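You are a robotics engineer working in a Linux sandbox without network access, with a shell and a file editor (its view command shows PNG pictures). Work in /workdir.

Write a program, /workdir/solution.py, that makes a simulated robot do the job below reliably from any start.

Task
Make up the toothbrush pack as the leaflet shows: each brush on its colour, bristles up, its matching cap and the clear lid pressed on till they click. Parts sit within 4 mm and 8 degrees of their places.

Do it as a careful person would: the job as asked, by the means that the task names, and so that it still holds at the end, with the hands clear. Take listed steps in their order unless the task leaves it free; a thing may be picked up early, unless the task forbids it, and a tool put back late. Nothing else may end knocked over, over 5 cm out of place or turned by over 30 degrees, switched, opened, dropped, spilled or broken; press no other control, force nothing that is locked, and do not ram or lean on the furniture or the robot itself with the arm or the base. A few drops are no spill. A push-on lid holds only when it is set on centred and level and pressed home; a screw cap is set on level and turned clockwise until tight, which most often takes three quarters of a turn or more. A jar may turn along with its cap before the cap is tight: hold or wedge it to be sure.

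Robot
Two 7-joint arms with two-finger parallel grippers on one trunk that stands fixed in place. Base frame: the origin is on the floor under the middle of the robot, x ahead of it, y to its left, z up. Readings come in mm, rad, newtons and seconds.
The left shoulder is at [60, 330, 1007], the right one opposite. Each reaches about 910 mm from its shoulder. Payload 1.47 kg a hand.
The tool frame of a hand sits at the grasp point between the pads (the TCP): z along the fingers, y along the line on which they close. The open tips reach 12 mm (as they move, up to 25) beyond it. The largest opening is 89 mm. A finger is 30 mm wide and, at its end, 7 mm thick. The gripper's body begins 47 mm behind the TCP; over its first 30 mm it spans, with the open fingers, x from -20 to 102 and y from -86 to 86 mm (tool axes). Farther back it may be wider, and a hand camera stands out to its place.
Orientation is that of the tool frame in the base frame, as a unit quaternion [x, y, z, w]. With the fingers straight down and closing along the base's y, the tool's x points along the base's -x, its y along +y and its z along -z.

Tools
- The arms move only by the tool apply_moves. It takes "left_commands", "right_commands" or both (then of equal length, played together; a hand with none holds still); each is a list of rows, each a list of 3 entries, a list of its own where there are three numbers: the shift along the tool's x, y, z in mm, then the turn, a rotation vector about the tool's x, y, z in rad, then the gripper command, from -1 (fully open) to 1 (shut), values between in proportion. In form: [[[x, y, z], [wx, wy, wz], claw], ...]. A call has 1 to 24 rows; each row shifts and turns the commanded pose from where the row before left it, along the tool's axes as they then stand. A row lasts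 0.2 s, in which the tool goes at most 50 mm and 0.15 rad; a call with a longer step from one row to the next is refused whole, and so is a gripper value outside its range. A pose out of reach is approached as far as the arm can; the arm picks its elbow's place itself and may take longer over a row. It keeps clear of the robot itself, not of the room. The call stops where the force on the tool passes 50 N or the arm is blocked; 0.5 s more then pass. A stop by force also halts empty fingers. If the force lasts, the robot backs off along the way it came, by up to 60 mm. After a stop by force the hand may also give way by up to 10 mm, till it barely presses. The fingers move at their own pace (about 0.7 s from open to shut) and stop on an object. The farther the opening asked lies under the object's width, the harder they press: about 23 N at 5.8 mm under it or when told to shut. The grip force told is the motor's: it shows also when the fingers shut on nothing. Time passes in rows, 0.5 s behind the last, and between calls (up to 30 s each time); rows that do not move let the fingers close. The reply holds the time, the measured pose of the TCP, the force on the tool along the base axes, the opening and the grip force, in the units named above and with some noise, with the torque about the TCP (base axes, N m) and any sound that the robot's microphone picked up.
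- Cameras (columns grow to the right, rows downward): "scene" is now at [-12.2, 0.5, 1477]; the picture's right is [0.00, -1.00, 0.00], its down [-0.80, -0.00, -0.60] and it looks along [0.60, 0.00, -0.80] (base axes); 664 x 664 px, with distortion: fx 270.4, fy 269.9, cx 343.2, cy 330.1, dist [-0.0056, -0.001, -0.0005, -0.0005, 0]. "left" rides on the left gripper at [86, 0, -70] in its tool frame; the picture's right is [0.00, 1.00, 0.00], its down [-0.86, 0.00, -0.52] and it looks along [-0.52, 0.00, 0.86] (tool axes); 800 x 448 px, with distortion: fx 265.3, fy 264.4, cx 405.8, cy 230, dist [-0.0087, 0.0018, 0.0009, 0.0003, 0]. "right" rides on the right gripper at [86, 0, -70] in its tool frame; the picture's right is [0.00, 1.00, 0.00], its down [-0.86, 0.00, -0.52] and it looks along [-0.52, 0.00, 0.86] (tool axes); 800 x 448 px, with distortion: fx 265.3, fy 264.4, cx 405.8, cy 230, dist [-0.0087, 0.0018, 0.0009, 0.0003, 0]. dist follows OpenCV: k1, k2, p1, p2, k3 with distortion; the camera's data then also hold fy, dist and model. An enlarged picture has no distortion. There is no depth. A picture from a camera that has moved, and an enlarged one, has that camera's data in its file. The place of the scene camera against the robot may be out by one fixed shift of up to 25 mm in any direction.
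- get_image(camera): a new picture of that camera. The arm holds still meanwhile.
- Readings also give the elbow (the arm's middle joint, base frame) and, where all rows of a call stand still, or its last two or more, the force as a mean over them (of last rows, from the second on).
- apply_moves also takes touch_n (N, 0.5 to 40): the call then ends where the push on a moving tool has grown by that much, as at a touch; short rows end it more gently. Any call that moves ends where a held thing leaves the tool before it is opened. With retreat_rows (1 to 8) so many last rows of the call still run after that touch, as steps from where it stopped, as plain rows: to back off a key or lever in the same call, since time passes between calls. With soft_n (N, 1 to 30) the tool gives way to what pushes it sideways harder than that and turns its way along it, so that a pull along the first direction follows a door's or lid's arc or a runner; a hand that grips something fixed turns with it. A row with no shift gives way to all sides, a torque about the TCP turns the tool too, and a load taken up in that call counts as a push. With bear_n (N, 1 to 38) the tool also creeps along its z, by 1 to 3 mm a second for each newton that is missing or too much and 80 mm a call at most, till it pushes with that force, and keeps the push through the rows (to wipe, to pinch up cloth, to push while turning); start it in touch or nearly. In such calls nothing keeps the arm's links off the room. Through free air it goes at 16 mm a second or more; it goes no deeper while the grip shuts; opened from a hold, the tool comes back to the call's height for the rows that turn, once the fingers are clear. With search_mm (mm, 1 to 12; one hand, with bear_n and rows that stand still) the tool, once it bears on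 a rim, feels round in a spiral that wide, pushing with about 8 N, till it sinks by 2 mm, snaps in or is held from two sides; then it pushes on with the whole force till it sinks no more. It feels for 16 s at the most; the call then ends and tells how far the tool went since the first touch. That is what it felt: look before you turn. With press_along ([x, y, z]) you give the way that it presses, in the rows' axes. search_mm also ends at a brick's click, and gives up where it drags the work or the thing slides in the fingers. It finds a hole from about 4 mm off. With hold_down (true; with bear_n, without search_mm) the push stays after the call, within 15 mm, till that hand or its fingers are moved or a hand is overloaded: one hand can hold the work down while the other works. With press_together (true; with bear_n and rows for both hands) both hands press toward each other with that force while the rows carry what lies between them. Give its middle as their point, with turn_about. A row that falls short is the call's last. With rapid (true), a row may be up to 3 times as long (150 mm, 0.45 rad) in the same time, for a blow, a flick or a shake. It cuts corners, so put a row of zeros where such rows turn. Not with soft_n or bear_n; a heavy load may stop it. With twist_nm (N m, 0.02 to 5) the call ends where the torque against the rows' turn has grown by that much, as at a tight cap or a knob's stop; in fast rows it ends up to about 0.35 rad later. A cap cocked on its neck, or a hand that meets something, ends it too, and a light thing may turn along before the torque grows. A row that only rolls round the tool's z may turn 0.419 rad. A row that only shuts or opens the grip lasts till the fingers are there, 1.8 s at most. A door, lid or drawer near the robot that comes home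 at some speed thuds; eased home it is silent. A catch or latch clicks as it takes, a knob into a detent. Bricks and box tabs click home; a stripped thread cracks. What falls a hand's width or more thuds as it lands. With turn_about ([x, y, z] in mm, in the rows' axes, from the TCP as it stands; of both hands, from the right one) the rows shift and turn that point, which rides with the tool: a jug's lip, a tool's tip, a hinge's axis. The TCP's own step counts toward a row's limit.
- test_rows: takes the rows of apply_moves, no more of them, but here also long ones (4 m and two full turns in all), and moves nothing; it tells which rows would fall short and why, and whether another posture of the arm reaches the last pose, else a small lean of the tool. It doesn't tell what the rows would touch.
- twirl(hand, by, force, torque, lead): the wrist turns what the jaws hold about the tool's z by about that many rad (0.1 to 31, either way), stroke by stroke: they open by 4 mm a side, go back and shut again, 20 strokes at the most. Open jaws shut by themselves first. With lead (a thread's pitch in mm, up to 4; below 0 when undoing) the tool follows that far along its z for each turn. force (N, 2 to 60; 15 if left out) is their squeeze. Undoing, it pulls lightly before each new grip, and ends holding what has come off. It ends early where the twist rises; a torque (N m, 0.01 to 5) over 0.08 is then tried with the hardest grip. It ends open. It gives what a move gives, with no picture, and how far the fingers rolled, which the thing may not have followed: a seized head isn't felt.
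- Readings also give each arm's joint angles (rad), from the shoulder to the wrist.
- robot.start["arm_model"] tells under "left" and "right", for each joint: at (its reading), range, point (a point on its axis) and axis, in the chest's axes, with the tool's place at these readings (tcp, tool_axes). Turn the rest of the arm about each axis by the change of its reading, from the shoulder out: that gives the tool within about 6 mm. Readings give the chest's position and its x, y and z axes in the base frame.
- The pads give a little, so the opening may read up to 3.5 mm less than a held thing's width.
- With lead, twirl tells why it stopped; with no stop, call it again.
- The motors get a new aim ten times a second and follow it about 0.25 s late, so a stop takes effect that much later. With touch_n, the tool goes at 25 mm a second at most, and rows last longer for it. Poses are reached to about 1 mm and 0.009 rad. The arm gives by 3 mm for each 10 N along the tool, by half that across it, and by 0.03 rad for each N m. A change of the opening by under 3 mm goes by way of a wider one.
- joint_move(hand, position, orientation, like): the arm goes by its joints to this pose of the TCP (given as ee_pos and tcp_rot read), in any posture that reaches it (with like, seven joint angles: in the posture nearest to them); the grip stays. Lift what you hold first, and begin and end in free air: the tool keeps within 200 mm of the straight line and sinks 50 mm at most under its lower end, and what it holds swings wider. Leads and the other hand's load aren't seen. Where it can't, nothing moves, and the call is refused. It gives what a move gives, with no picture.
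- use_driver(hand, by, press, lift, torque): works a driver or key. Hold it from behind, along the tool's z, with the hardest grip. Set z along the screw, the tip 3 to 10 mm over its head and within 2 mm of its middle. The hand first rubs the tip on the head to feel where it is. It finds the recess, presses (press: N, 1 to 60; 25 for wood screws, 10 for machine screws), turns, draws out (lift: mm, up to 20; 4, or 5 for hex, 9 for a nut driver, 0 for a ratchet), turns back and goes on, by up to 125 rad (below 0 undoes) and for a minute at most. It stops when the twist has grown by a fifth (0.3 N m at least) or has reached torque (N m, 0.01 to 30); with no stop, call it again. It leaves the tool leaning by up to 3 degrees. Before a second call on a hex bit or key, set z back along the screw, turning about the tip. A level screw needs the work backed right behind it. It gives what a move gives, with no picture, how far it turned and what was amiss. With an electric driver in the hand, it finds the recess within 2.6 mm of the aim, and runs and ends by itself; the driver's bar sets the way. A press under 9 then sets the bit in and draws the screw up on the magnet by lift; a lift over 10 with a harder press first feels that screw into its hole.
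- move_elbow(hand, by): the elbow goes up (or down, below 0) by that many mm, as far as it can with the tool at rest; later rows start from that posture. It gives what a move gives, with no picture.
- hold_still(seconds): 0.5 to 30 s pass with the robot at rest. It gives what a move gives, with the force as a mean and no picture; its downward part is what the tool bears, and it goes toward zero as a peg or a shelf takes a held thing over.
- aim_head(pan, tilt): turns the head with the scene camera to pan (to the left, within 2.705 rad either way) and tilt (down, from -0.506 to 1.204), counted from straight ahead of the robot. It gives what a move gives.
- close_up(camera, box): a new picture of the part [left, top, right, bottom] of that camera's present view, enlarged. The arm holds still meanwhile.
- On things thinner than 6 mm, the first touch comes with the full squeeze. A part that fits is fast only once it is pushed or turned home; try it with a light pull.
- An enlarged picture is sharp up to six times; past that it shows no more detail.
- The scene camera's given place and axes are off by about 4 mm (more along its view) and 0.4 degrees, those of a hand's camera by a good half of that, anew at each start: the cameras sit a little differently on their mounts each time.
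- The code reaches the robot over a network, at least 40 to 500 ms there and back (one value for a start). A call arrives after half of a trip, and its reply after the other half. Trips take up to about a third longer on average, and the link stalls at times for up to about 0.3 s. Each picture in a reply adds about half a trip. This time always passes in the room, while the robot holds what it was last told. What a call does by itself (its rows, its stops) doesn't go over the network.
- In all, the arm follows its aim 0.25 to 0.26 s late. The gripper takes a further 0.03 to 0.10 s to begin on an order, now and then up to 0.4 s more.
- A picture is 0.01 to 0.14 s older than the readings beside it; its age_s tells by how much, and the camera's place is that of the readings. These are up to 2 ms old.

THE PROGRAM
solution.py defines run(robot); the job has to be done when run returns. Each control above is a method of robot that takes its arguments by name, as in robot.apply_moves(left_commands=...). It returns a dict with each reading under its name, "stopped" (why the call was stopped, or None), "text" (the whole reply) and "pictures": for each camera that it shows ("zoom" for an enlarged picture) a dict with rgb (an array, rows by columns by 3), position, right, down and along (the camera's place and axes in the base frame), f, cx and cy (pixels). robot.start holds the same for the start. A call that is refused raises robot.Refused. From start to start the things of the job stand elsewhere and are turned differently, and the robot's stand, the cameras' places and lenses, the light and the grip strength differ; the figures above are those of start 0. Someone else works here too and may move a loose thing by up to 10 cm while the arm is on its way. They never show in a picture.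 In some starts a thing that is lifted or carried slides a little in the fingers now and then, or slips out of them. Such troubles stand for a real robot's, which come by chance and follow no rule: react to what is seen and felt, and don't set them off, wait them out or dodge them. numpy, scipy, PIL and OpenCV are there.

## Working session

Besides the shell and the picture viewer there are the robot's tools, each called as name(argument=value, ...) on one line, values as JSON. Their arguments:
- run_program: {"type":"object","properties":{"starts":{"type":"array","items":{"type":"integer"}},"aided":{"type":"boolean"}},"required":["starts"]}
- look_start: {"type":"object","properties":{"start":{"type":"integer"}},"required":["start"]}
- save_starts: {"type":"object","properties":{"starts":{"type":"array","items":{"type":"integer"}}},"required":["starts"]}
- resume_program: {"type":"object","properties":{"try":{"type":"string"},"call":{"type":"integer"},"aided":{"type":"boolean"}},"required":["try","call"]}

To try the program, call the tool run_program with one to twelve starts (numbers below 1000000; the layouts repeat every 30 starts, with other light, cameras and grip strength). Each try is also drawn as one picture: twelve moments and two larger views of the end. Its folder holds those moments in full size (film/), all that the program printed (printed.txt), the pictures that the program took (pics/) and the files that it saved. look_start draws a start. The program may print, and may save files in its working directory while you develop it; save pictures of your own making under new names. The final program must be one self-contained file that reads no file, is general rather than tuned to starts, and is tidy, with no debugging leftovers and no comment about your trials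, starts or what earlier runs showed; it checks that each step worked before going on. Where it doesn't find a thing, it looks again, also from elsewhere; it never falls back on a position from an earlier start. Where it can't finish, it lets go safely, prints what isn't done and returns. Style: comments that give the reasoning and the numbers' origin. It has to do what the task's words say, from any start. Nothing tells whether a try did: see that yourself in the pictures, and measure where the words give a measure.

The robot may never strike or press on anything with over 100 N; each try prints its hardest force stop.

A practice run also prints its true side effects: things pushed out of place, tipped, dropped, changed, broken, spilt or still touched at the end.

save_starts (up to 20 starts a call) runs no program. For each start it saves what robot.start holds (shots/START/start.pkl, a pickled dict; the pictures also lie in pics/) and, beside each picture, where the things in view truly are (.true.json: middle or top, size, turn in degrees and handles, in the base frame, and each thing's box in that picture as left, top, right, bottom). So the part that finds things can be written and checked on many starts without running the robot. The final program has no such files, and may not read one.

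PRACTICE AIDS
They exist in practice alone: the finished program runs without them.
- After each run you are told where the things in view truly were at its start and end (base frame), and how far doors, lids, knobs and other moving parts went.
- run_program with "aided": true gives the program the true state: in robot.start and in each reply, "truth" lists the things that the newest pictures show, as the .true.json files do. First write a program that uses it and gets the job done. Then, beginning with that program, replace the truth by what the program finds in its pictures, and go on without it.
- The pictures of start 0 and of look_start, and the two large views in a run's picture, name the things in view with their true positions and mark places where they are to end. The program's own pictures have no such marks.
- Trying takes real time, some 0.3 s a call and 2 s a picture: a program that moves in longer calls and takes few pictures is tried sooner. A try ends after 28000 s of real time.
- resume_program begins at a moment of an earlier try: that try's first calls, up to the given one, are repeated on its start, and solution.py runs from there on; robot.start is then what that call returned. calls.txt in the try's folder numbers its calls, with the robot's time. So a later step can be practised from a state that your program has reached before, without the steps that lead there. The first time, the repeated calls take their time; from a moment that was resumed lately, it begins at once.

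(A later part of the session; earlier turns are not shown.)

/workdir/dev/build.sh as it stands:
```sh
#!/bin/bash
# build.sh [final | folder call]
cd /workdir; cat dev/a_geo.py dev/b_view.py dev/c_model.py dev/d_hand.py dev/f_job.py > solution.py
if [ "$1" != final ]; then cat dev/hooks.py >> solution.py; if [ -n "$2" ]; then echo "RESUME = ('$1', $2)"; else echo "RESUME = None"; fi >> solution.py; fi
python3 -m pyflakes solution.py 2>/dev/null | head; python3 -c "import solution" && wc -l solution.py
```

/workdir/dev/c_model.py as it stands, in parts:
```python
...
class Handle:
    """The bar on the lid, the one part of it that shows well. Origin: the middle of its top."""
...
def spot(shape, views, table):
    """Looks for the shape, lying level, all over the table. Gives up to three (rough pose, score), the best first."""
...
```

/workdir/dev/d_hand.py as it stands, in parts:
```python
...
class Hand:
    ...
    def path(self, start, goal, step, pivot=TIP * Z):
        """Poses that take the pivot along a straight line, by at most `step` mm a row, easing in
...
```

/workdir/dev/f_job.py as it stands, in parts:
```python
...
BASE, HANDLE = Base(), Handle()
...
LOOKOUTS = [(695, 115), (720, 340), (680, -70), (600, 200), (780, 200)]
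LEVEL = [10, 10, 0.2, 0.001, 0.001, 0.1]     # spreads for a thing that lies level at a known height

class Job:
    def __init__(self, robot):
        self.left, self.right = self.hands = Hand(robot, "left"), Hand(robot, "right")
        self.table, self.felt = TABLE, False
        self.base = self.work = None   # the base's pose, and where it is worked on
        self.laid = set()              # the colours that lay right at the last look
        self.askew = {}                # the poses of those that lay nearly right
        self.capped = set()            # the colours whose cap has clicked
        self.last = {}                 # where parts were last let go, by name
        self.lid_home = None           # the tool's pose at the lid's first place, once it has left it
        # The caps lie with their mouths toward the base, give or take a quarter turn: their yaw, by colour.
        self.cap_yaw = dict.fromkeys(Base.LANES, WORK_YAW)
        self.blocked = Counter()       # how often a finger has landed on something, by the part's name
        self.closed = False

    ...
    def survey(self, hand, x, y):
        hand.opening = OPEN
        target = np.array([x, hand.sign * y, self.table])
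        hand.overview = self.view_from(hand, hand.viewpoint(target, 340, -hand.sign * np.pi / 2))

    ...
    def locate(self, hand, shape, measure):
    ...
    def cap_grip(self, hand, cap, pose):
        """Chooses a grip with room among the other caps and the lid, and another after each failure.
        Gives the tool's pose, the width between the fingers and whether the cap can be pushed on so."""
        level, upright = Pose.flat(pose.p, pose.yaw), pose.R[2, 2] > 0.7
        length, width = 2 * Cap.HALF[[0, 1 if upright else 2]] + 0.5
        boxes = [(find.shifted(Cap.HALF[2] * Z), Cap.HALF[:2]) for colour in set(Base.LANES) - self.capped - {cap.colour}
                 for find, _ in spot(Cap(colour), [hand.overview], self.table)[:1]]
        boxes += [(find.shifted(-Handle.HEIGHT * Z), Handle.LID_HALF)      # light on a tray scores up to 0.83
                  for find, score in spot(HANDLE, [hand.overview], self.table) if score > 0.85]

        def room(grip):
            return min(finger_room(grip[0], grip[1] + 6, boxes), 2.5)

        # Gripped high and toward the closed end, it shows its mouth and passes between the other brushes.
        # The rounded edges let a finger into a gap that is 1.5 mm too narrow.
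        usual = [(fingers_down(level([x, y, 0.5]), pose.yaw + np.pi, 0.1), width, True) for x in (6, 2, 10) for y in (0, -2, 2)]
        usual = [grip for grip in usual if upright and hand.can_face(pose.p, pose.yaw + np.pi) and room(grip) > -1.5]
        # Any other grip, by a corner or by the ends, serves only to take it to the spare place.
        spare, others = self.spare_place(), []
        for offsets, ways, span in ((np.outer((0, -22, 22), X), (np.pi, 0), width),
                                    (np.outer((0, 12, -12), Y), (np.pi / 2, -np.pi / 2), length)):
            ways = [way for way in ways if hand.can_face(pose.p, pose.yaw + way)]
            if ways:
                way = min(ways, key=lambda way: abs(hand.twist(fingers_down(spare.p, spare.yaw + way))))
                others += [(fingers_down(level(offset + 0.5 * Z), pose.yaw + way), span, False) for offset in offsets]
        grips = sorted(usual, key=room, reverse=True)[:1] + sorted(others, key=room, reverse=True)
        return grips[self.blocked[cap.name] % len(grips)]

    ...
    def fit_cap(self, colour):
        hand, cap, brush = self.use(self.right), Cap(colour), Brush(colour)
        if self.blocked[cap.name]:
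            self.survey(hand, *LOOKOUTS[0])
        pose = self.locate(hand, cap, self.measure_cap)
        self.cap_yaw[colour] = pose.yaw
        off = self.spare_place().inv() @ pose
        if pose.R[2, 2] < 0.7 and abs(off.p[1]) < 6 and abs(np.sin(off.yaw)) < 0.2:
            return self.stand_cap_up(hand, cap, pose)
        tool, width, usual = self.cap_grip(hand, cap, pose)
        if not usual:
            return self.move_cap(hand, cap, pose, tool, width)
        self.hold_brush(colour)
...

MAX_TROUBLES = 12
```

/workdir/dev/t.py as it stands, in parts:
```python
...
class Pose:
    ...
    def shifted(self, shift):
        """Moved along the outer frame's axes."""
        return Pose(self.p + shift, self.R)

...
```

View /workdir/runs/037_start61/film.png

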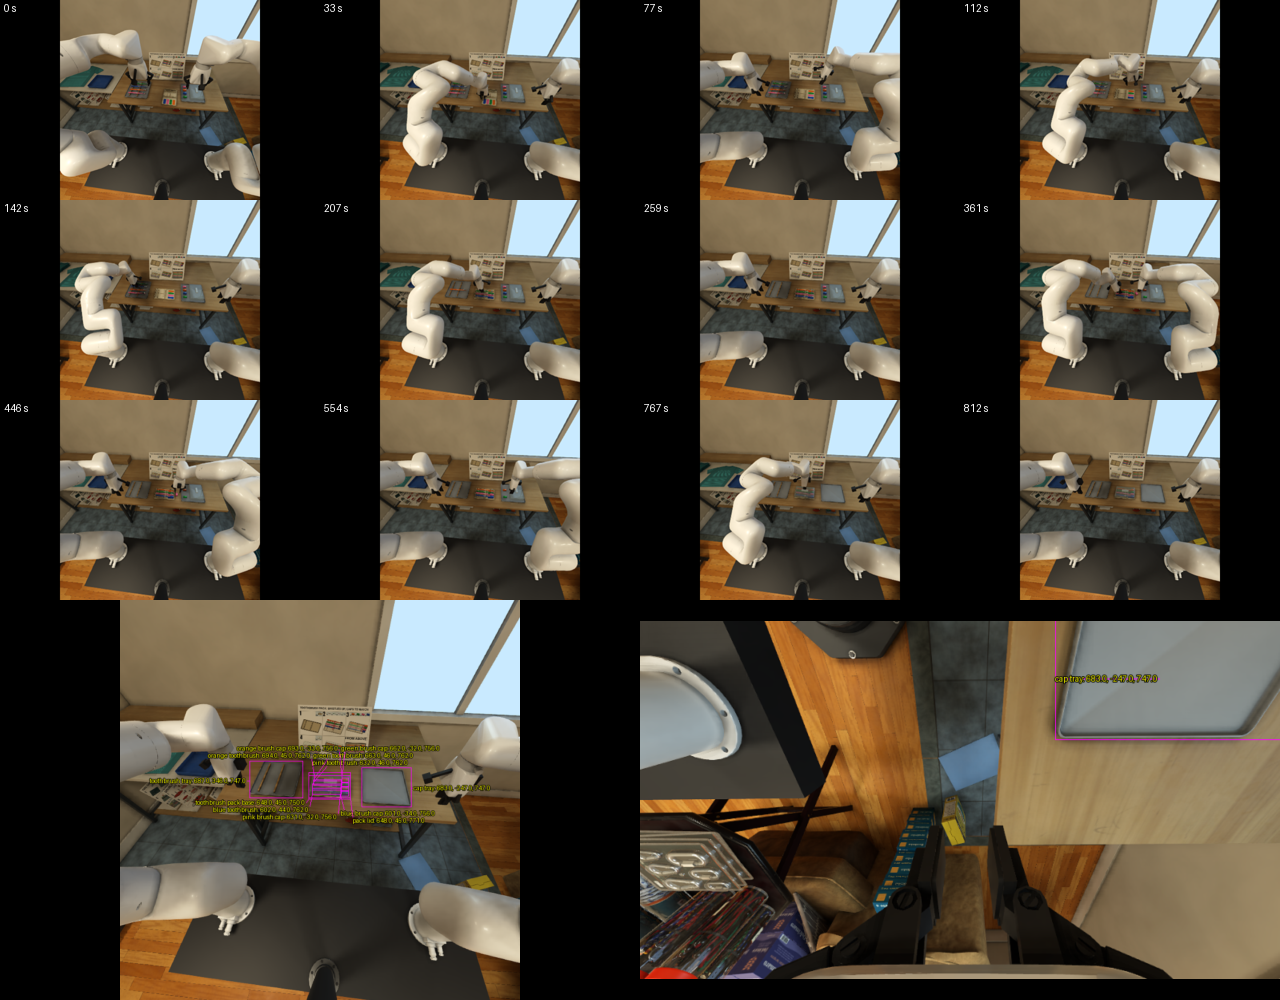

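```bash
cd /workdir && dev/build.sh 036_start62 215
```

```text
1425 solution.py
```

resume_program(try="036_start62", call=215, aided=true)

```text
start 62: the program ran to its end; ended at 880 s after 172 calls; force stops 0; side effects: none; picture: runs/038_start62/film.png
truly, at the start (base frame, mm): toothbrush pack base middle [646.0, -26.0, 750.0], turned -87.0 degrees; blue toothbrush middle [750.0, 290.0, 763.0], turned 178.0 degrees; pink toothbrush middle [650.0, 294.0, 763.0], turned 178.0 degrees; green toothbrush middle [800.0, 287.0, 763.0], turned 178.0 degrees; orange toothbrush middle [700.0, 292.0, 763.0], turned 178.0 degrees; blue brush cap middle [708.0, -217.0, 754.0], turned 180.0 degrees; pink brush cap middle [808.0, -217.0, 754.0], turned 180.0 degrees; green brush cap middle [658.0, -217.0, 754.0], turned 180.0 degrees; orange brush cap middle [758.0, -217.0, 754.0], turned 180.0 degrees; pack lid middle [733.0, -334.0, 769.0], turned 0.0 degrees
truly, at the end (base frame, mm): toothbrush pack base middle [650.0, 1.0, 750.0], turned -89.0 degrees; blue toothbrush middle [604.0, 0.0, 762.0], turned -180.0 degrees; pink toothbrush middle [634.0, 0.0, 762.0], turned -180.0 degrees; green toothbrush middle [665.0, 2.0, 762.0], turned -179.0 degrees; orange toothbrush middle [696.0, 1.0, 762.0], turned -179.0 degrees; blue brush cap middle [604.0, -78.0, 756.0], turned -180.0 degrees; pink brush cap middle [635.0, -77.0, 756.0], turned -180.0 degrees; green brush cap middle [666.0, -75.0, 756.0], turned -179.0 degrees; orange brush cap middle [697.0, -76.0, 756.0], turned -179.0 degrees; pack lid middle [650.0, 1.0, 769.0], turned 91.0 degrees; toothbrush tray middle [725.0, 289.0, 747.0], turned -93.0 degrees; cap tray middle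 [733.0, -297.0, 747.0], turned -90.0 degrees
The pack is made up.
calls 387 pictures 24 clock 880.0 real 276
```

```bash
cd /workdir && dev/build.sh 036_start67 243
```

```text
1425 solution.py
```

resume_program(try="036_start67", call=243, aided=true)

```text
start 67: the program ran to its end; ended at 1084 s after 213 calls; force stops 0; side effects: none; picture: runs/039_start67/film.png
truly, at the start (base frame, mm): toothbrush pack base middle [625.0, -77.0, 750.0], turned -99.0 degrees; blue toothbrush middle [685.0, 203.0, 763.0], turned 166.0 degrees; pink toothbrush middle [588.0, 227.0, 763.0], turned 166.0 degrees; green toothbrush middle [734.0, 191.0, 763.0], turned 166.0 degrees; orange toothbrush middle [637.0, 215.0, 763.0], turned 166.0 degrees; blue brush cap middle [658.0, -267.0, 754.0], turned 180.0 degrees; pink brush cap middle [758.0, -267.0, 754.0], turned 180.0 degrees; green brush cap middle [608.0, -267.0, 754.0], turned 180.0 degrees; orange brush cap middle [708.0, -267.0, 754.0], turned 180.0 degrees; pack lid middle [683.0, -384.0, 769.0], turned 0.0 degrees; toothbrush tray middle [660.0, 208.0, 747.0], turned -104.0 degrees
truly, at the end (base frame, mm): toothbrush pack base middle [623.0, -65.0, 750.0], turned -91.0 degrees; blue toothbrush middle [577.0, -65.0, 762.0], turned 179.0 degrees; pink toothbrush middle [608.0, -66.0, 762.0], turned 179.0 degrees; green toothbrush middle [639.0, -67.0, 762.0], turned 179.0 degrees; orange toothbrush middle [670.0, -66.0, 762.0], turned 179.0 degrees; blue brush cap middle [576.0, -143.0, 756.0], turned -1.0 degrees; pink brush cap middle [607.0, -143.0, 756.0], turned 179.0 degrees; green brush cap middle [638.0, -145.0, 756.0], turned 179.0 degrees; orange brush cap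 middle [669.0, -144.0, 756.0], turned 179.0 degrees; pack lid middle [623.0, -65.0, 769.0], turned 89.0 degrees; cap tray middle [683.0, -347.0, 747.0], turned -90.0 degrees; toothbrush tray middle [660.0, 208.0, 747.0], turned -104.0 degrees
Trouble: a finger landed on something at the green cap
Trouble: a finger landed on something at the green cap
Trouble: a finger landed on something at the green cap
Trouble: a finger landed on something at the green cap
Trouble: the right hand has lost what it held
The pack is made up.
calls 456 pictures 39 clock 1083.9 real 388
```

```bash
cd /workdir && cut -c1-190 runs/039_start67/log.txt | grep -v 'fit inspect' | grep -v ROLLED | head -150
```

```text
  fit measure_base base v3 s=0.85 d=[ 0.5  1.2 -0.3  0.  -0.  -0.2] at [614.6 -70.1 743.4] -90.1  [([614.0, -69.0, 750.0], -90.0, 0)]
== fit_cap ['green'] c257 t=562.9
  spot green cap ['v2'] [([682.0, -284.0], 94, 0.98), ([633.0, -120.0], 71, 0.89)]
  fit <genexpr> green cap v4 s=0.94 d=[-1.5  0.5  1.9 -0.  -0.   0.7] at [ 682.8 -282.8  755.6] -85.5  [([683.0, -283.0, 754.0], -176.0, 90)]
  fit <genexpr> green cap v5 s=0.97 d=[ 0.6  0.  -1.9  0.  -0.  -0.2] at [ 682.8 -283.3  753.7] -85.7  [([683.0, -283.0, 754.0], -176.0, 90)]
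  grip [22.   0.   0.5] (np.float64(16.5), False)
== move_cap [] c264 t=578.1
  touch pick c266 short=24.4 err=[ -2.1   0.9 -24.4   0.   -0.2  -0. ] gap=22.8 F=[-0.6, 0.0, 0.1]
  touch pick c267 short=24.5 err=[ -2.3   0.6 -24.4   0.   -0.2  -0. ] gap=22.8 F=[0.8, 0.6, 0.8]
Trouble: a finger landed on something at the green cap
  fit measure_base base v6 s=0.86 d=[-0.  -0.4 -0.5  0.  -0.   0. ] at [614.2 -70.1 743.2] -90.1  [([614.0, -69.0, 750.0], -90.0, 0)]
== fit_cap ['green'] c272 t=601.4
  spot green cap ['v7'] [([682.0, -285.0], 94, 0.98), ([633.0, -125.0], -55, 0.92)]
  fit <genexpr> green cap v8 s=0.95 d=[-1.8  0.4  1.4 -0.  -0.   1. ] at [ 682.6 -282.8  755.1] -85.4  [([683.0, -283.0, 754.0], -176.0, 90)]
  fit <genexpr> green cap v9 s=0.93 d=[ 0.5  0.  -1.4  0.  -0.  -0.5] at [ 682.7 -283.3  753.7] -85.9  [([683.0, -283.0, 754.0], -176.0, 90)]
  grip [0.  0.  0.5] (np.float64(36.5), False)
== move_cap [] c280 t=619.5
  touch pick c282 short=15.2 err=[  0.2  -1.  -15.3   0.   -0.2   0.1] gap=42.6 F=[1.1, -0.3, 0.3]
  touch pick c283 short=15.2 err=[  1.   -1.  -15.2   0.1  -0.2   0.1] gap=42.6 F=[-0.5, -0.5, 0.6]
Trouble: a finger landed on something at the green cap
  fit measure_base base v10 s=0.83 d=[ 0.   0.4 -0.2  0.  -0.  -0. ] at [614.6 -70.1 743.5] -90.1  [([614.0, -69.0, 750.0], -90.0, 0)]
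== fit_cap ['green'] c287 t=644.9
  spot green cap ['v11'] [([683.0, -285.0], 94, 0.98), ([633.0, -125.0], -55, 0.9)]
  fit <genexpr> green cap v12 s=0.94 d=[-1.9  0.2  2.  -0.  -0.   0.4] at [ 682.6 -282.7  755.7] -85.4  [([683.0, -283.0, 754.0], -176.0, 90)]
  fit <genexpr> green cap v13 s=0.95 d=[ 0.5  0.  -1.7  0.  -0.  -0. ] at [ 682.7 -283.2  754. ] -85.4  [([683.0, -283.0, 754.0], -176.0, 90)]
  grip [22.   0.   0.5] (np.float64(16.5), False)
== move_cap [] c295 t=664.2
  touch pick c297 short=24.4 err=[  0.2   0.3 -24.4  -0.2  -0.   -0. ] gap=22.9 F=[-0.1, -0.3, 1.0]
  touch pick c298 short=24.4 err=[ -0.4   0.5 -24.4  -0.2  -0.   -0. ] gap=22.9 F=[0.4, -0.5, 1.0]
Trouble: a finger landed on something at the green cap
  fit measure_base base v14 s=0.83 d=[-0.3  0.  -0.3  0.  -0.   0. ] at [614.6 -69.8 743.4] -90.1  [([614.0, -69.0, 750.0], -90.0, 0)]
== fit_cap ['green'] c303 t=686.9
  spot green cap ['v15'] [([683.0, -285.0], 95, 0.98), ([633.0, -121.0], 72, 0.93)]
  fit <genexpr> green cap v16 s=0.94 d=[-1.5  0.   1.2 -0.  -0.   0. ] at [ 682.5 -283.   754.9] -85.4  [([683.0, -283.0, 754.0], -176.0, 90)]
  fit <genexpr> green cap v17 s=0.95 d=[ 0.3  0.  -0.9  0.  -0.  -0.5] at [ 682.6 -283.3  754. ] -85.9  [([683.0, -283.0, 754.0], -176.0, 90)]
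  grip [ 0.  12.   0.5] (np.float64(36.5), False)
== move_cap [] c311 t=705.0
  touch pick c313 short=15.0 err=[ -0.7  -1.  -15.   -0.1  -0.1  -0.1] gap=42.4 F=[-0.2, 0.3, 0.0]
  touch pick c314 short=14.9 err=[  0.3  -0.9 -14.9  -0.1  -0.1  -0.1] gap=42.4 F=[-0.6, -0.2, 1.0]
Trouble: a finger landed on something at the green cap
  fit measure_base base v18 s=0.84 d=[-0.  -0.2 -0.3  0.  -0.  -0. ] at [614.4 -69.8 743.4] -90.1  [([614.0, -69.0, 750.0], -90.0, 0)]
== fit_cap ['green'] c318 t=730.8
  spot green cap ['v19'] [([682.0, -284.0], 93, 0.98), ([633.0, -124.0], 117, 0.88)]
  fit <genexpr> green cap v20 s=0.97 d=[-1.4  0.3  1.9 -0.  -0.   1.8] at [ 682.7 -282.7  755.6] -85.4  [([683.0, -283.0, 754.0], -176.0, 90)]
  fit <genexpr> green cap v21 s=0.95 d=[ 0.5 -0.  -1.6  0.  -0.  -0.2] at [ 682.7 -283.2  754. ] -85.6  [([683.0, -283.0, 754.0], -176.0, 90)]
  grip [0.  0.  0.5] (np.float64(16.5), False)
== move_cap [] c326 t=749.7
  touch pick c328 short=2.5 err=[ 1.5 -0.5 -2.5  0.3 -0.1  0. ] gap=22.1 F=[-0.3, 0.5, 0.3]
  shut pick gap=16.5
== set_down [] c329 t=763.6
  touch set_down c331 short=11.8 err=[ -1.    1.3 -11.7   0.2   0.   -0.2] gap=16.5 F=[-1.2, 0.1, 1.2]
  fit measure_base base v22 s=0.81 d=[-0.2 -0.3 -0.1  0.   0.  -0. ] at [614.1 -69.6 743.6] -90.2  [([614.0, -69.0, 750.0], -90.0, 0)]
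== fit_cap ['green'] c336 t=780.3
  fit <genexpr> green cap v23 s=0.85 d=[-0.6  0.7  3.5  0.  -0.  -0.3] at [ 614.7 -198.5  752.9] 179.6  [([613.0, -199.0, 750.0], 90.0, 90)]
  fit <genexpr> green cap v24 s=0.81 d=[ 1.   0.  -2.5 -0.  -0.   0.1] at [ 613.7 -198.5  750.4] 179.6  [([613.0, -199.0, 750.0], 90.0, 90)]
  grip [ 6.  -0.   0.5] (np.float64(16.5), True)
  touch pick c346 short=0.3 err=[ 0.2  0.2 -0.3  0.2 -0.1 -0. ] gap=22.5 F=[0.1, 0.4, -0.7]
  shut pick gap=16.3
  fit check_grip green cap v25 s=1.00 d=[-0.   0.1 -0.3  0.  -0.  -0. ] at [ 629.9 -191.1  768.2] -90.4  [([630.0, -192.0, 768.0], 180.0, 90)]
  fit fit_cap base v26 s=0.67 d=[ 1.   1.5  0.1  0.  -0.  -0. ] at [615.6 -70.6 743.6] -90.2  [([616.0, -70.0, 750.0], -90.0, 0)]
  fit fit_cap green brush v26 s=0.50 d=[ 0.4  0.4 -0.   0.   0.   0. ] at [631.5 -70.1 756.9] -90.2 [0.0, 0.91] [([632.0, -70.0, 761.0], 180.0, 90)]
  touch fit_cap c352 short=6.4 err=[-0.2  0.2 -6.4  0.   0.  -0.3] gap=16.3 F=[-0.3, -0.1, 0.1]
  move fit_cap c353 err=[-0.4 -0.3 -0.5 -0.1 -0.   0.2] 
  move fit_cap c354 err=[ 0.6  0.2 -0.6 -0.1 -0.   0.2] 
  touch fit_cap c355 short=0.9 err=[-0.8 -0.3 -0.7  0.1 -0.  -0.2] gap=16.3 F=[-0.5, -0.3, -1.7]
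  ! c356 apply_moves  ['heard: snap']
  touch fit_cap c356 short=2.6 err=[-2.6  1.3 -0.   0.  -0.1 -0.2] gap=16.3 F=[0.5, 0.3, -1.8]
  fit measure_base base v27 s=0.79 d=[-0.3  1.  -0.3  0.  -0.   0.2] at [616.6 -70.3 743.4] -90.0  [([617.0, -70.0, 750.0], -90.0, 0)]
== fit_cap ['orange'] c367 t=856.3
  spot orange cap ['v19'] [([706.0, -267.0], 84, 0.97), ([662.0, -121.0], 72, 0.88)]
  fit <genexpr> orange cap v28 s=0.79 d=[-2.2  3.   3.1 -0.  -0.   8.8] at [ 709.5 -265.5  756.8] -87.4  [([710.0, -267.0, 754.0], -178.0, 90)]
  fit <genexpr> orange cap v29 s=0.83 d=[ 1.1  0.  -3.   0.  -0.  -0.4] at [ 709.6 -266.6  753.8] -87.8  [([710.0, -267.0, 754.0], -178.0, 90)]
  grip [6.  0.  0.5] (np.float64(16.5), True)
  touch pick c380 short=0.8 err=[ 0.1 -0.3 -0.8 -0.1  0.1 -0. ] gap=22.6 F=[0.0, -0.4, -0.4]
  shut pick gap=16.6
  fit check_grip orange cap v30 s=0.78 d=[-0.  -0.1 -0.4  0.  -0.   0. ] at [ 663.7 -193.   769.3] -89.7  [([664.0, -193.0, 770.0], -180.0, 90)]
  fit fit_cap base v31 s=0.63 d=[ 0.2  0.9  0.4 -0.  -0.  -0.1] at [617.5 -70.4 743.7] -90.1  [([618.0, -70.0, 750.0], -90.0, 0)]
  fit fit_cap orange brush v31 s=0.50 d=[ 0.6  0.4 -0.  -0.   0.   0. ] at [664.4 -70.2 757. ] -90.1 [0.0, 0.88] [([665.0, -70.0, 761.0], 180.0, 90)]
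  touch fit_cap c386 short=5.9 err=[ 1.1  0.2 -5.8 -0.3 -0.1  0.2] gap=16.6 F=[0.1, 0.4, 0.5]
  move fit_cap c387 err=[-0.   0.4  0.3  0.2 -0.1 -0.2] 
  move fit_cap c388 err=[ 0.6 -0.6  0.4  0.2  0.2  0.2] 
  touch fit_cap c389 short=0.1 err=[ 0.1 -2.  -0.7 -0.2 -0.2  0.2] gap=16.6 F=[0.8, -0.2, -2.1]
  ! c390 apply_moves None ['heard: snap']
  touch fit_cap c390 short=3.1 err=[-3.1  1.1  0.2  0.2 -0.1  0.1] gap=16.6 F=[1.9, -2.9, -1.2]
  ! c398 apply_moves None ['left hand out of reach, approached as far as the arm can: row 14 (row 14: the arm is stretched; short by 2.0 mm and 0.052 rad)']
  fit measure_base base v32 s=0.79 d=[-0.2  1.3 -0.4  0.  -0.   0.1] at [618.7 -70.2 743.3] -90.0  [([619.0, -70.0, 750.0], -90.0, 0)]
== fit_lid [] c401 t=935.8
  spot lid ['v19'] [([684.0, -384.0], 179, 0.72), ([652.0, -26.0], 90, 0.7)]
  spot lid ['v33'] [([686.0, -385.0], 0, 0.85)]
  fit measure_lid lid v33 s=1.00 d=[ 0.1  0.4 -2.3 -0.   0.   0.1] at [ 686.1 -384.6  791.4] 0.1  [([686.0, -385.0, 769.0], 0.0, 0)]
  touch pick c408 short=0.7 err=[-0.3 -0.3 -0.7 -0.   0.1 -0.3] gap=40.2 F=[0.8, 0.3, 0.5]
  shut pick gap=22.1
  fit measure_base base v34 s=0.74 d=[ 0.  -0.1 -0.2  0.  -0.   0. ] at [618.6 -70.3 743.5] -90.0  [([619.0, -70.0, 750.0], -90.0, 0)]
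  ! c417 apply_moves stopped in row 13 (right hand): the held thing left the tool; the commanded pose is now the measured one []
Trouble: the right hand has lost what it held
== fit_lid [] c419 t=986.7
  spot lid ['v19'] [([684.0, -384.0], 179, 0.72), ([652.0, -26.0], 90, 0.7)]
  spot lid ['v35'] [([667.0, -292.0], 22, 0.54)]
  fit measure_lid lid v35 s=0.52 d=[ 0.4 -0.7  6.3  0.   0.   3. ] at [ 667.8 -292.2  800. ] 24.8  [([666.0, -290.0, 777.0], 28.0, 5)]
  spot lid ['v36'] [([652.0, -14.0], -90, 0.36), ([628.0, -72.0], 0, 0.36)]
  fit measure_lid lid v36 s=0.57 d=[ -4.7  -2.  -17.4  -0.    0.    0.7] at [650.   -9.3 776.3] -89.3  [([666.0, -290.0, 777.0], 28.0, 5)]
  fit measure_lid lid v36 s=0.70 d=[ 2.3  2.3 15.1 -0.   0.  -0.9] at [630.3 -69.7 808.8] -0.9  [([666.0, -290.0, 777.0], 28.0, 5)]
  spot lid ['v37'] [([666.0, -295.0], 30, 0.98), ([652.0, -37.0], 89, 0.56)]
  spot lid ['v38'] [([667.0, -291.0], 29, 0.91)]
  fit measure_lid lid v38 s=1.00 d=[ 0.2 -0.   6.1  0.   0.  -0.7] at [ 667.3 -291.3  799.8] 28.4  [([666.0, -290.0, 777.0], 28.0, 5)]
  touch pick c429 short=1.9 err=[-0.7  2.  -1.9  0.2 -0.2 -0.1] gap=39.8 F=[0.5, 0.6, 0.7]
  shut pick gap=22.8
  fit measure_base base v39 s=0.74 d=[-0.   0.2 -0.2  0.  -0.  -0. ] at [618.8 -70.3 743.5] -90.0  [([619.0, -70.0, 750.0], -90.0, 0)]
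  move fit_lid c437 err=[ 1.1  0.1  0.4  0.1 -0.1 -0. ] 
  touch fit_lid c438 short=-0.7 err=[ 0.8  0.4  0.7  0.1 -0.1 -0.2] gap=22.5 F=[0.1, -0.6, -1.0]
  touch fit_lid c439 short=8.4 err=[ 1.5  0.2 -8.4  0.1  0.1  0.3] gap=22.5 F=[0.5, 0.0, 0.4]
== press_lid [] c442 t=1053.8
  touch press_lid c444 short=-0.0 err=[-0.   0.   0.   0.   0.  -0.1] gap=0.0 F=[0.4, 0.5, 0.5]
  touch press_lid c445 short=5.1 err=[-0.2  1.1 -5.1  0.   0.  -0.1] gap=0.0 F=[0.2, 0.4, 0.7]
  touch press_lid c448 short=-0.5 err=[ 0.8  0.4 -0.4 -0.2  0.  -0.1] gap=0.0 F=[-0.4, -0.3, 0.5]
  move press_lid c449 err=[ 0.1  0.1 -0.6 -0.2  0.  -0.1] 
  touch press_lid c451 short=-0.5 err=[ 0.8 -0.5  0.4  0.2 -0.1  0.3] gap=0.0 F=[-1.1, 0.6, 0.4]
  touch press_lid c452 short=-0.2 err=[-0.1 -1.7  0.2  0.3 -0.  -0.2] gap=0.0 F=[0.5, 0.0, 0.1]
  ! c453 apply_moves  ['heard: snap']
  touch press_lid c453 short=14.5 err=[  1.7   4.5 -14.8  -0.7   0.1   0.1] gap=0.0 F=[0.4, 0.1, 0.9]
The pack is made up.
calls 456 pictures 39 clock 1083.9 real 388
```

```bash
cd /workdir && mkdir -p old/c5 && cp dev/{a_geo,b_view,c_model,d_hand,f_job,hooks}.py old/c5/ && python3 - <<'EOF'
import sys
sys.path.insert(0,'dev'); from ed import *
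sub(J, '''        boxes += [(find.shifted(-Handle.HEIGHT * Z), Handle.LID_HALF)      # light on a tray scores up to 0.83
                  for find, score in spot(HANDLE, [hand.overview], self.table) if score > 0.85]
''', '''        if self.lid:
            boxes.append((self.lid.shifted(-Handle.HEIGHT * Z), Handle.LID_HALF))
''')
sub(J, '''        """Chooses a grip with room among the other caps and the lid, and another after each failure.
''', '''        """Chooses a grip with room among the other caps and the lid; from the second failure on, another.
''')
sub(J, "        return grips[self.blocked[cap.name] % len(grips)]", "        return grips[max(self.blocked[cap.name] - 1, 0) % len(grips)]")
sub(J, '''        if self.blocked[cap.name]:
            self.survey(hand, *LOOKOUTS[0])
''', '''        if self.blocked[cap.name]:         # what is in the way?
            self.survey(hand, *LOOKOUTS[0])
            self.lid = self.locate(hand, HANDLE, self.measure_lid)
''')
sub(J, '''        self.lid_home = None           # the tool's''', '''        self.lid = None                # the lid's pose, if it had to be measured as an obstacle
        self.lid_home = None           # the tool's''')
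sub(J, '''


MAX_TROUBLES = 12''', '')
sub(J, '''LEVEL = [10, 10''', '''MAX_TROUBLES = 12                  # so many failed steps are tried again, in all
LEVEL = [10, 10''')
EOF
tail -5 dev/f_job.py; dev/build.sh 036_start67 243
```

```text
            job.advance()
        except (Trouble, robot.Refused) as trouble:
            print(f"Trouble: {trouble}")
            troubles, troubled = troubles + 1, True
    print("The pack is made up." if job.closed else "Not done: " + ", ".join(job.missing()))
1425 solution.py
```

resume_program(try="036_start67", call=243, aided=true)

```text
start 67: the program ran to its end; ended at 870 s after 137 calls; force stops 0; side effects: none; picture: runs/040_start67/film.png
truly, at the start (base frame, mm): toothbrush pack base middle [625.0, -77.0, 750.0], turned -99.0 degrees; blue toothbrush middle [685.0, 203.0, 763.0], turned 166.0 degrees; pink toothbrush middle [588.0, 227.0, 763.0], turned 166.0 degrees; green toothbrush middle [734.0, 191.0, 763.0], turned 166.0 degrees; orange toothbrush middle [637.0, 215.0, 763.0], turned 166.0 degrees; blue brush cap middle [658.0, -267.0, 754.0], turned 180.0 degrees; pink brush cap middle [758.0, -267.0, 754.0], turned 180.0 degrees; green brush cap middle [608.0, -267.0, 754.0], turned 180.0 degrees; orange brush cap middle [708.0, -267.0, 754.0], turned 180.0 degrees; pack lid middle [683.0, -384.0, 769.0], turned 0.0 degrees; toothbrush tray middle [660.0, 208.0, 747.0], turned -104.0 degrees
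truly, at the end (base frame, mm): toothbrush pack base middle [621.0, -69.0, 750.0], turned -90.0 degrees; blue toothbrush middle [575.0, -68.0, 762.0], turned 180.0 degrees; pink toothbrush middle [606.0, -68.0, 762.0], turned 180.0 degrees; green toothbrush middle [637.0, -69.0, 762.0], turned 180.0 degrees; orange toothbrush middle [668.0, -69.0, 762.0], turned 180.0 degrees; blue brush cap middle [575.0, -146.0, 756.0], turned 0.0 degrees; pink brush cap middle [605.0, -146.0, 756.0], turned 180.0 degrees; green brush cap middle [636.0, -146.0, 756.0], turned 180.0 degrees; orange brush cap middle [667.0, -146.0, 756.0], turned 180.0 degrees; pack lid middle [622.0, -69.0, 771.0], turned 90.0 degrees; cap tray middle [683.0, -347.0, 747.0], turned -90.0 degrees; toothbrush tray middle [660.0, 208.0, 747.0], turned -104.0 degrees
Trouble: a finger landed on something at the green cap
The pack is made up.
calls 380 pictures 23 clock 870.4 real 273
```

```bash
cd /workdir && dev/build.sh
```

```text
1425 solution.py
```

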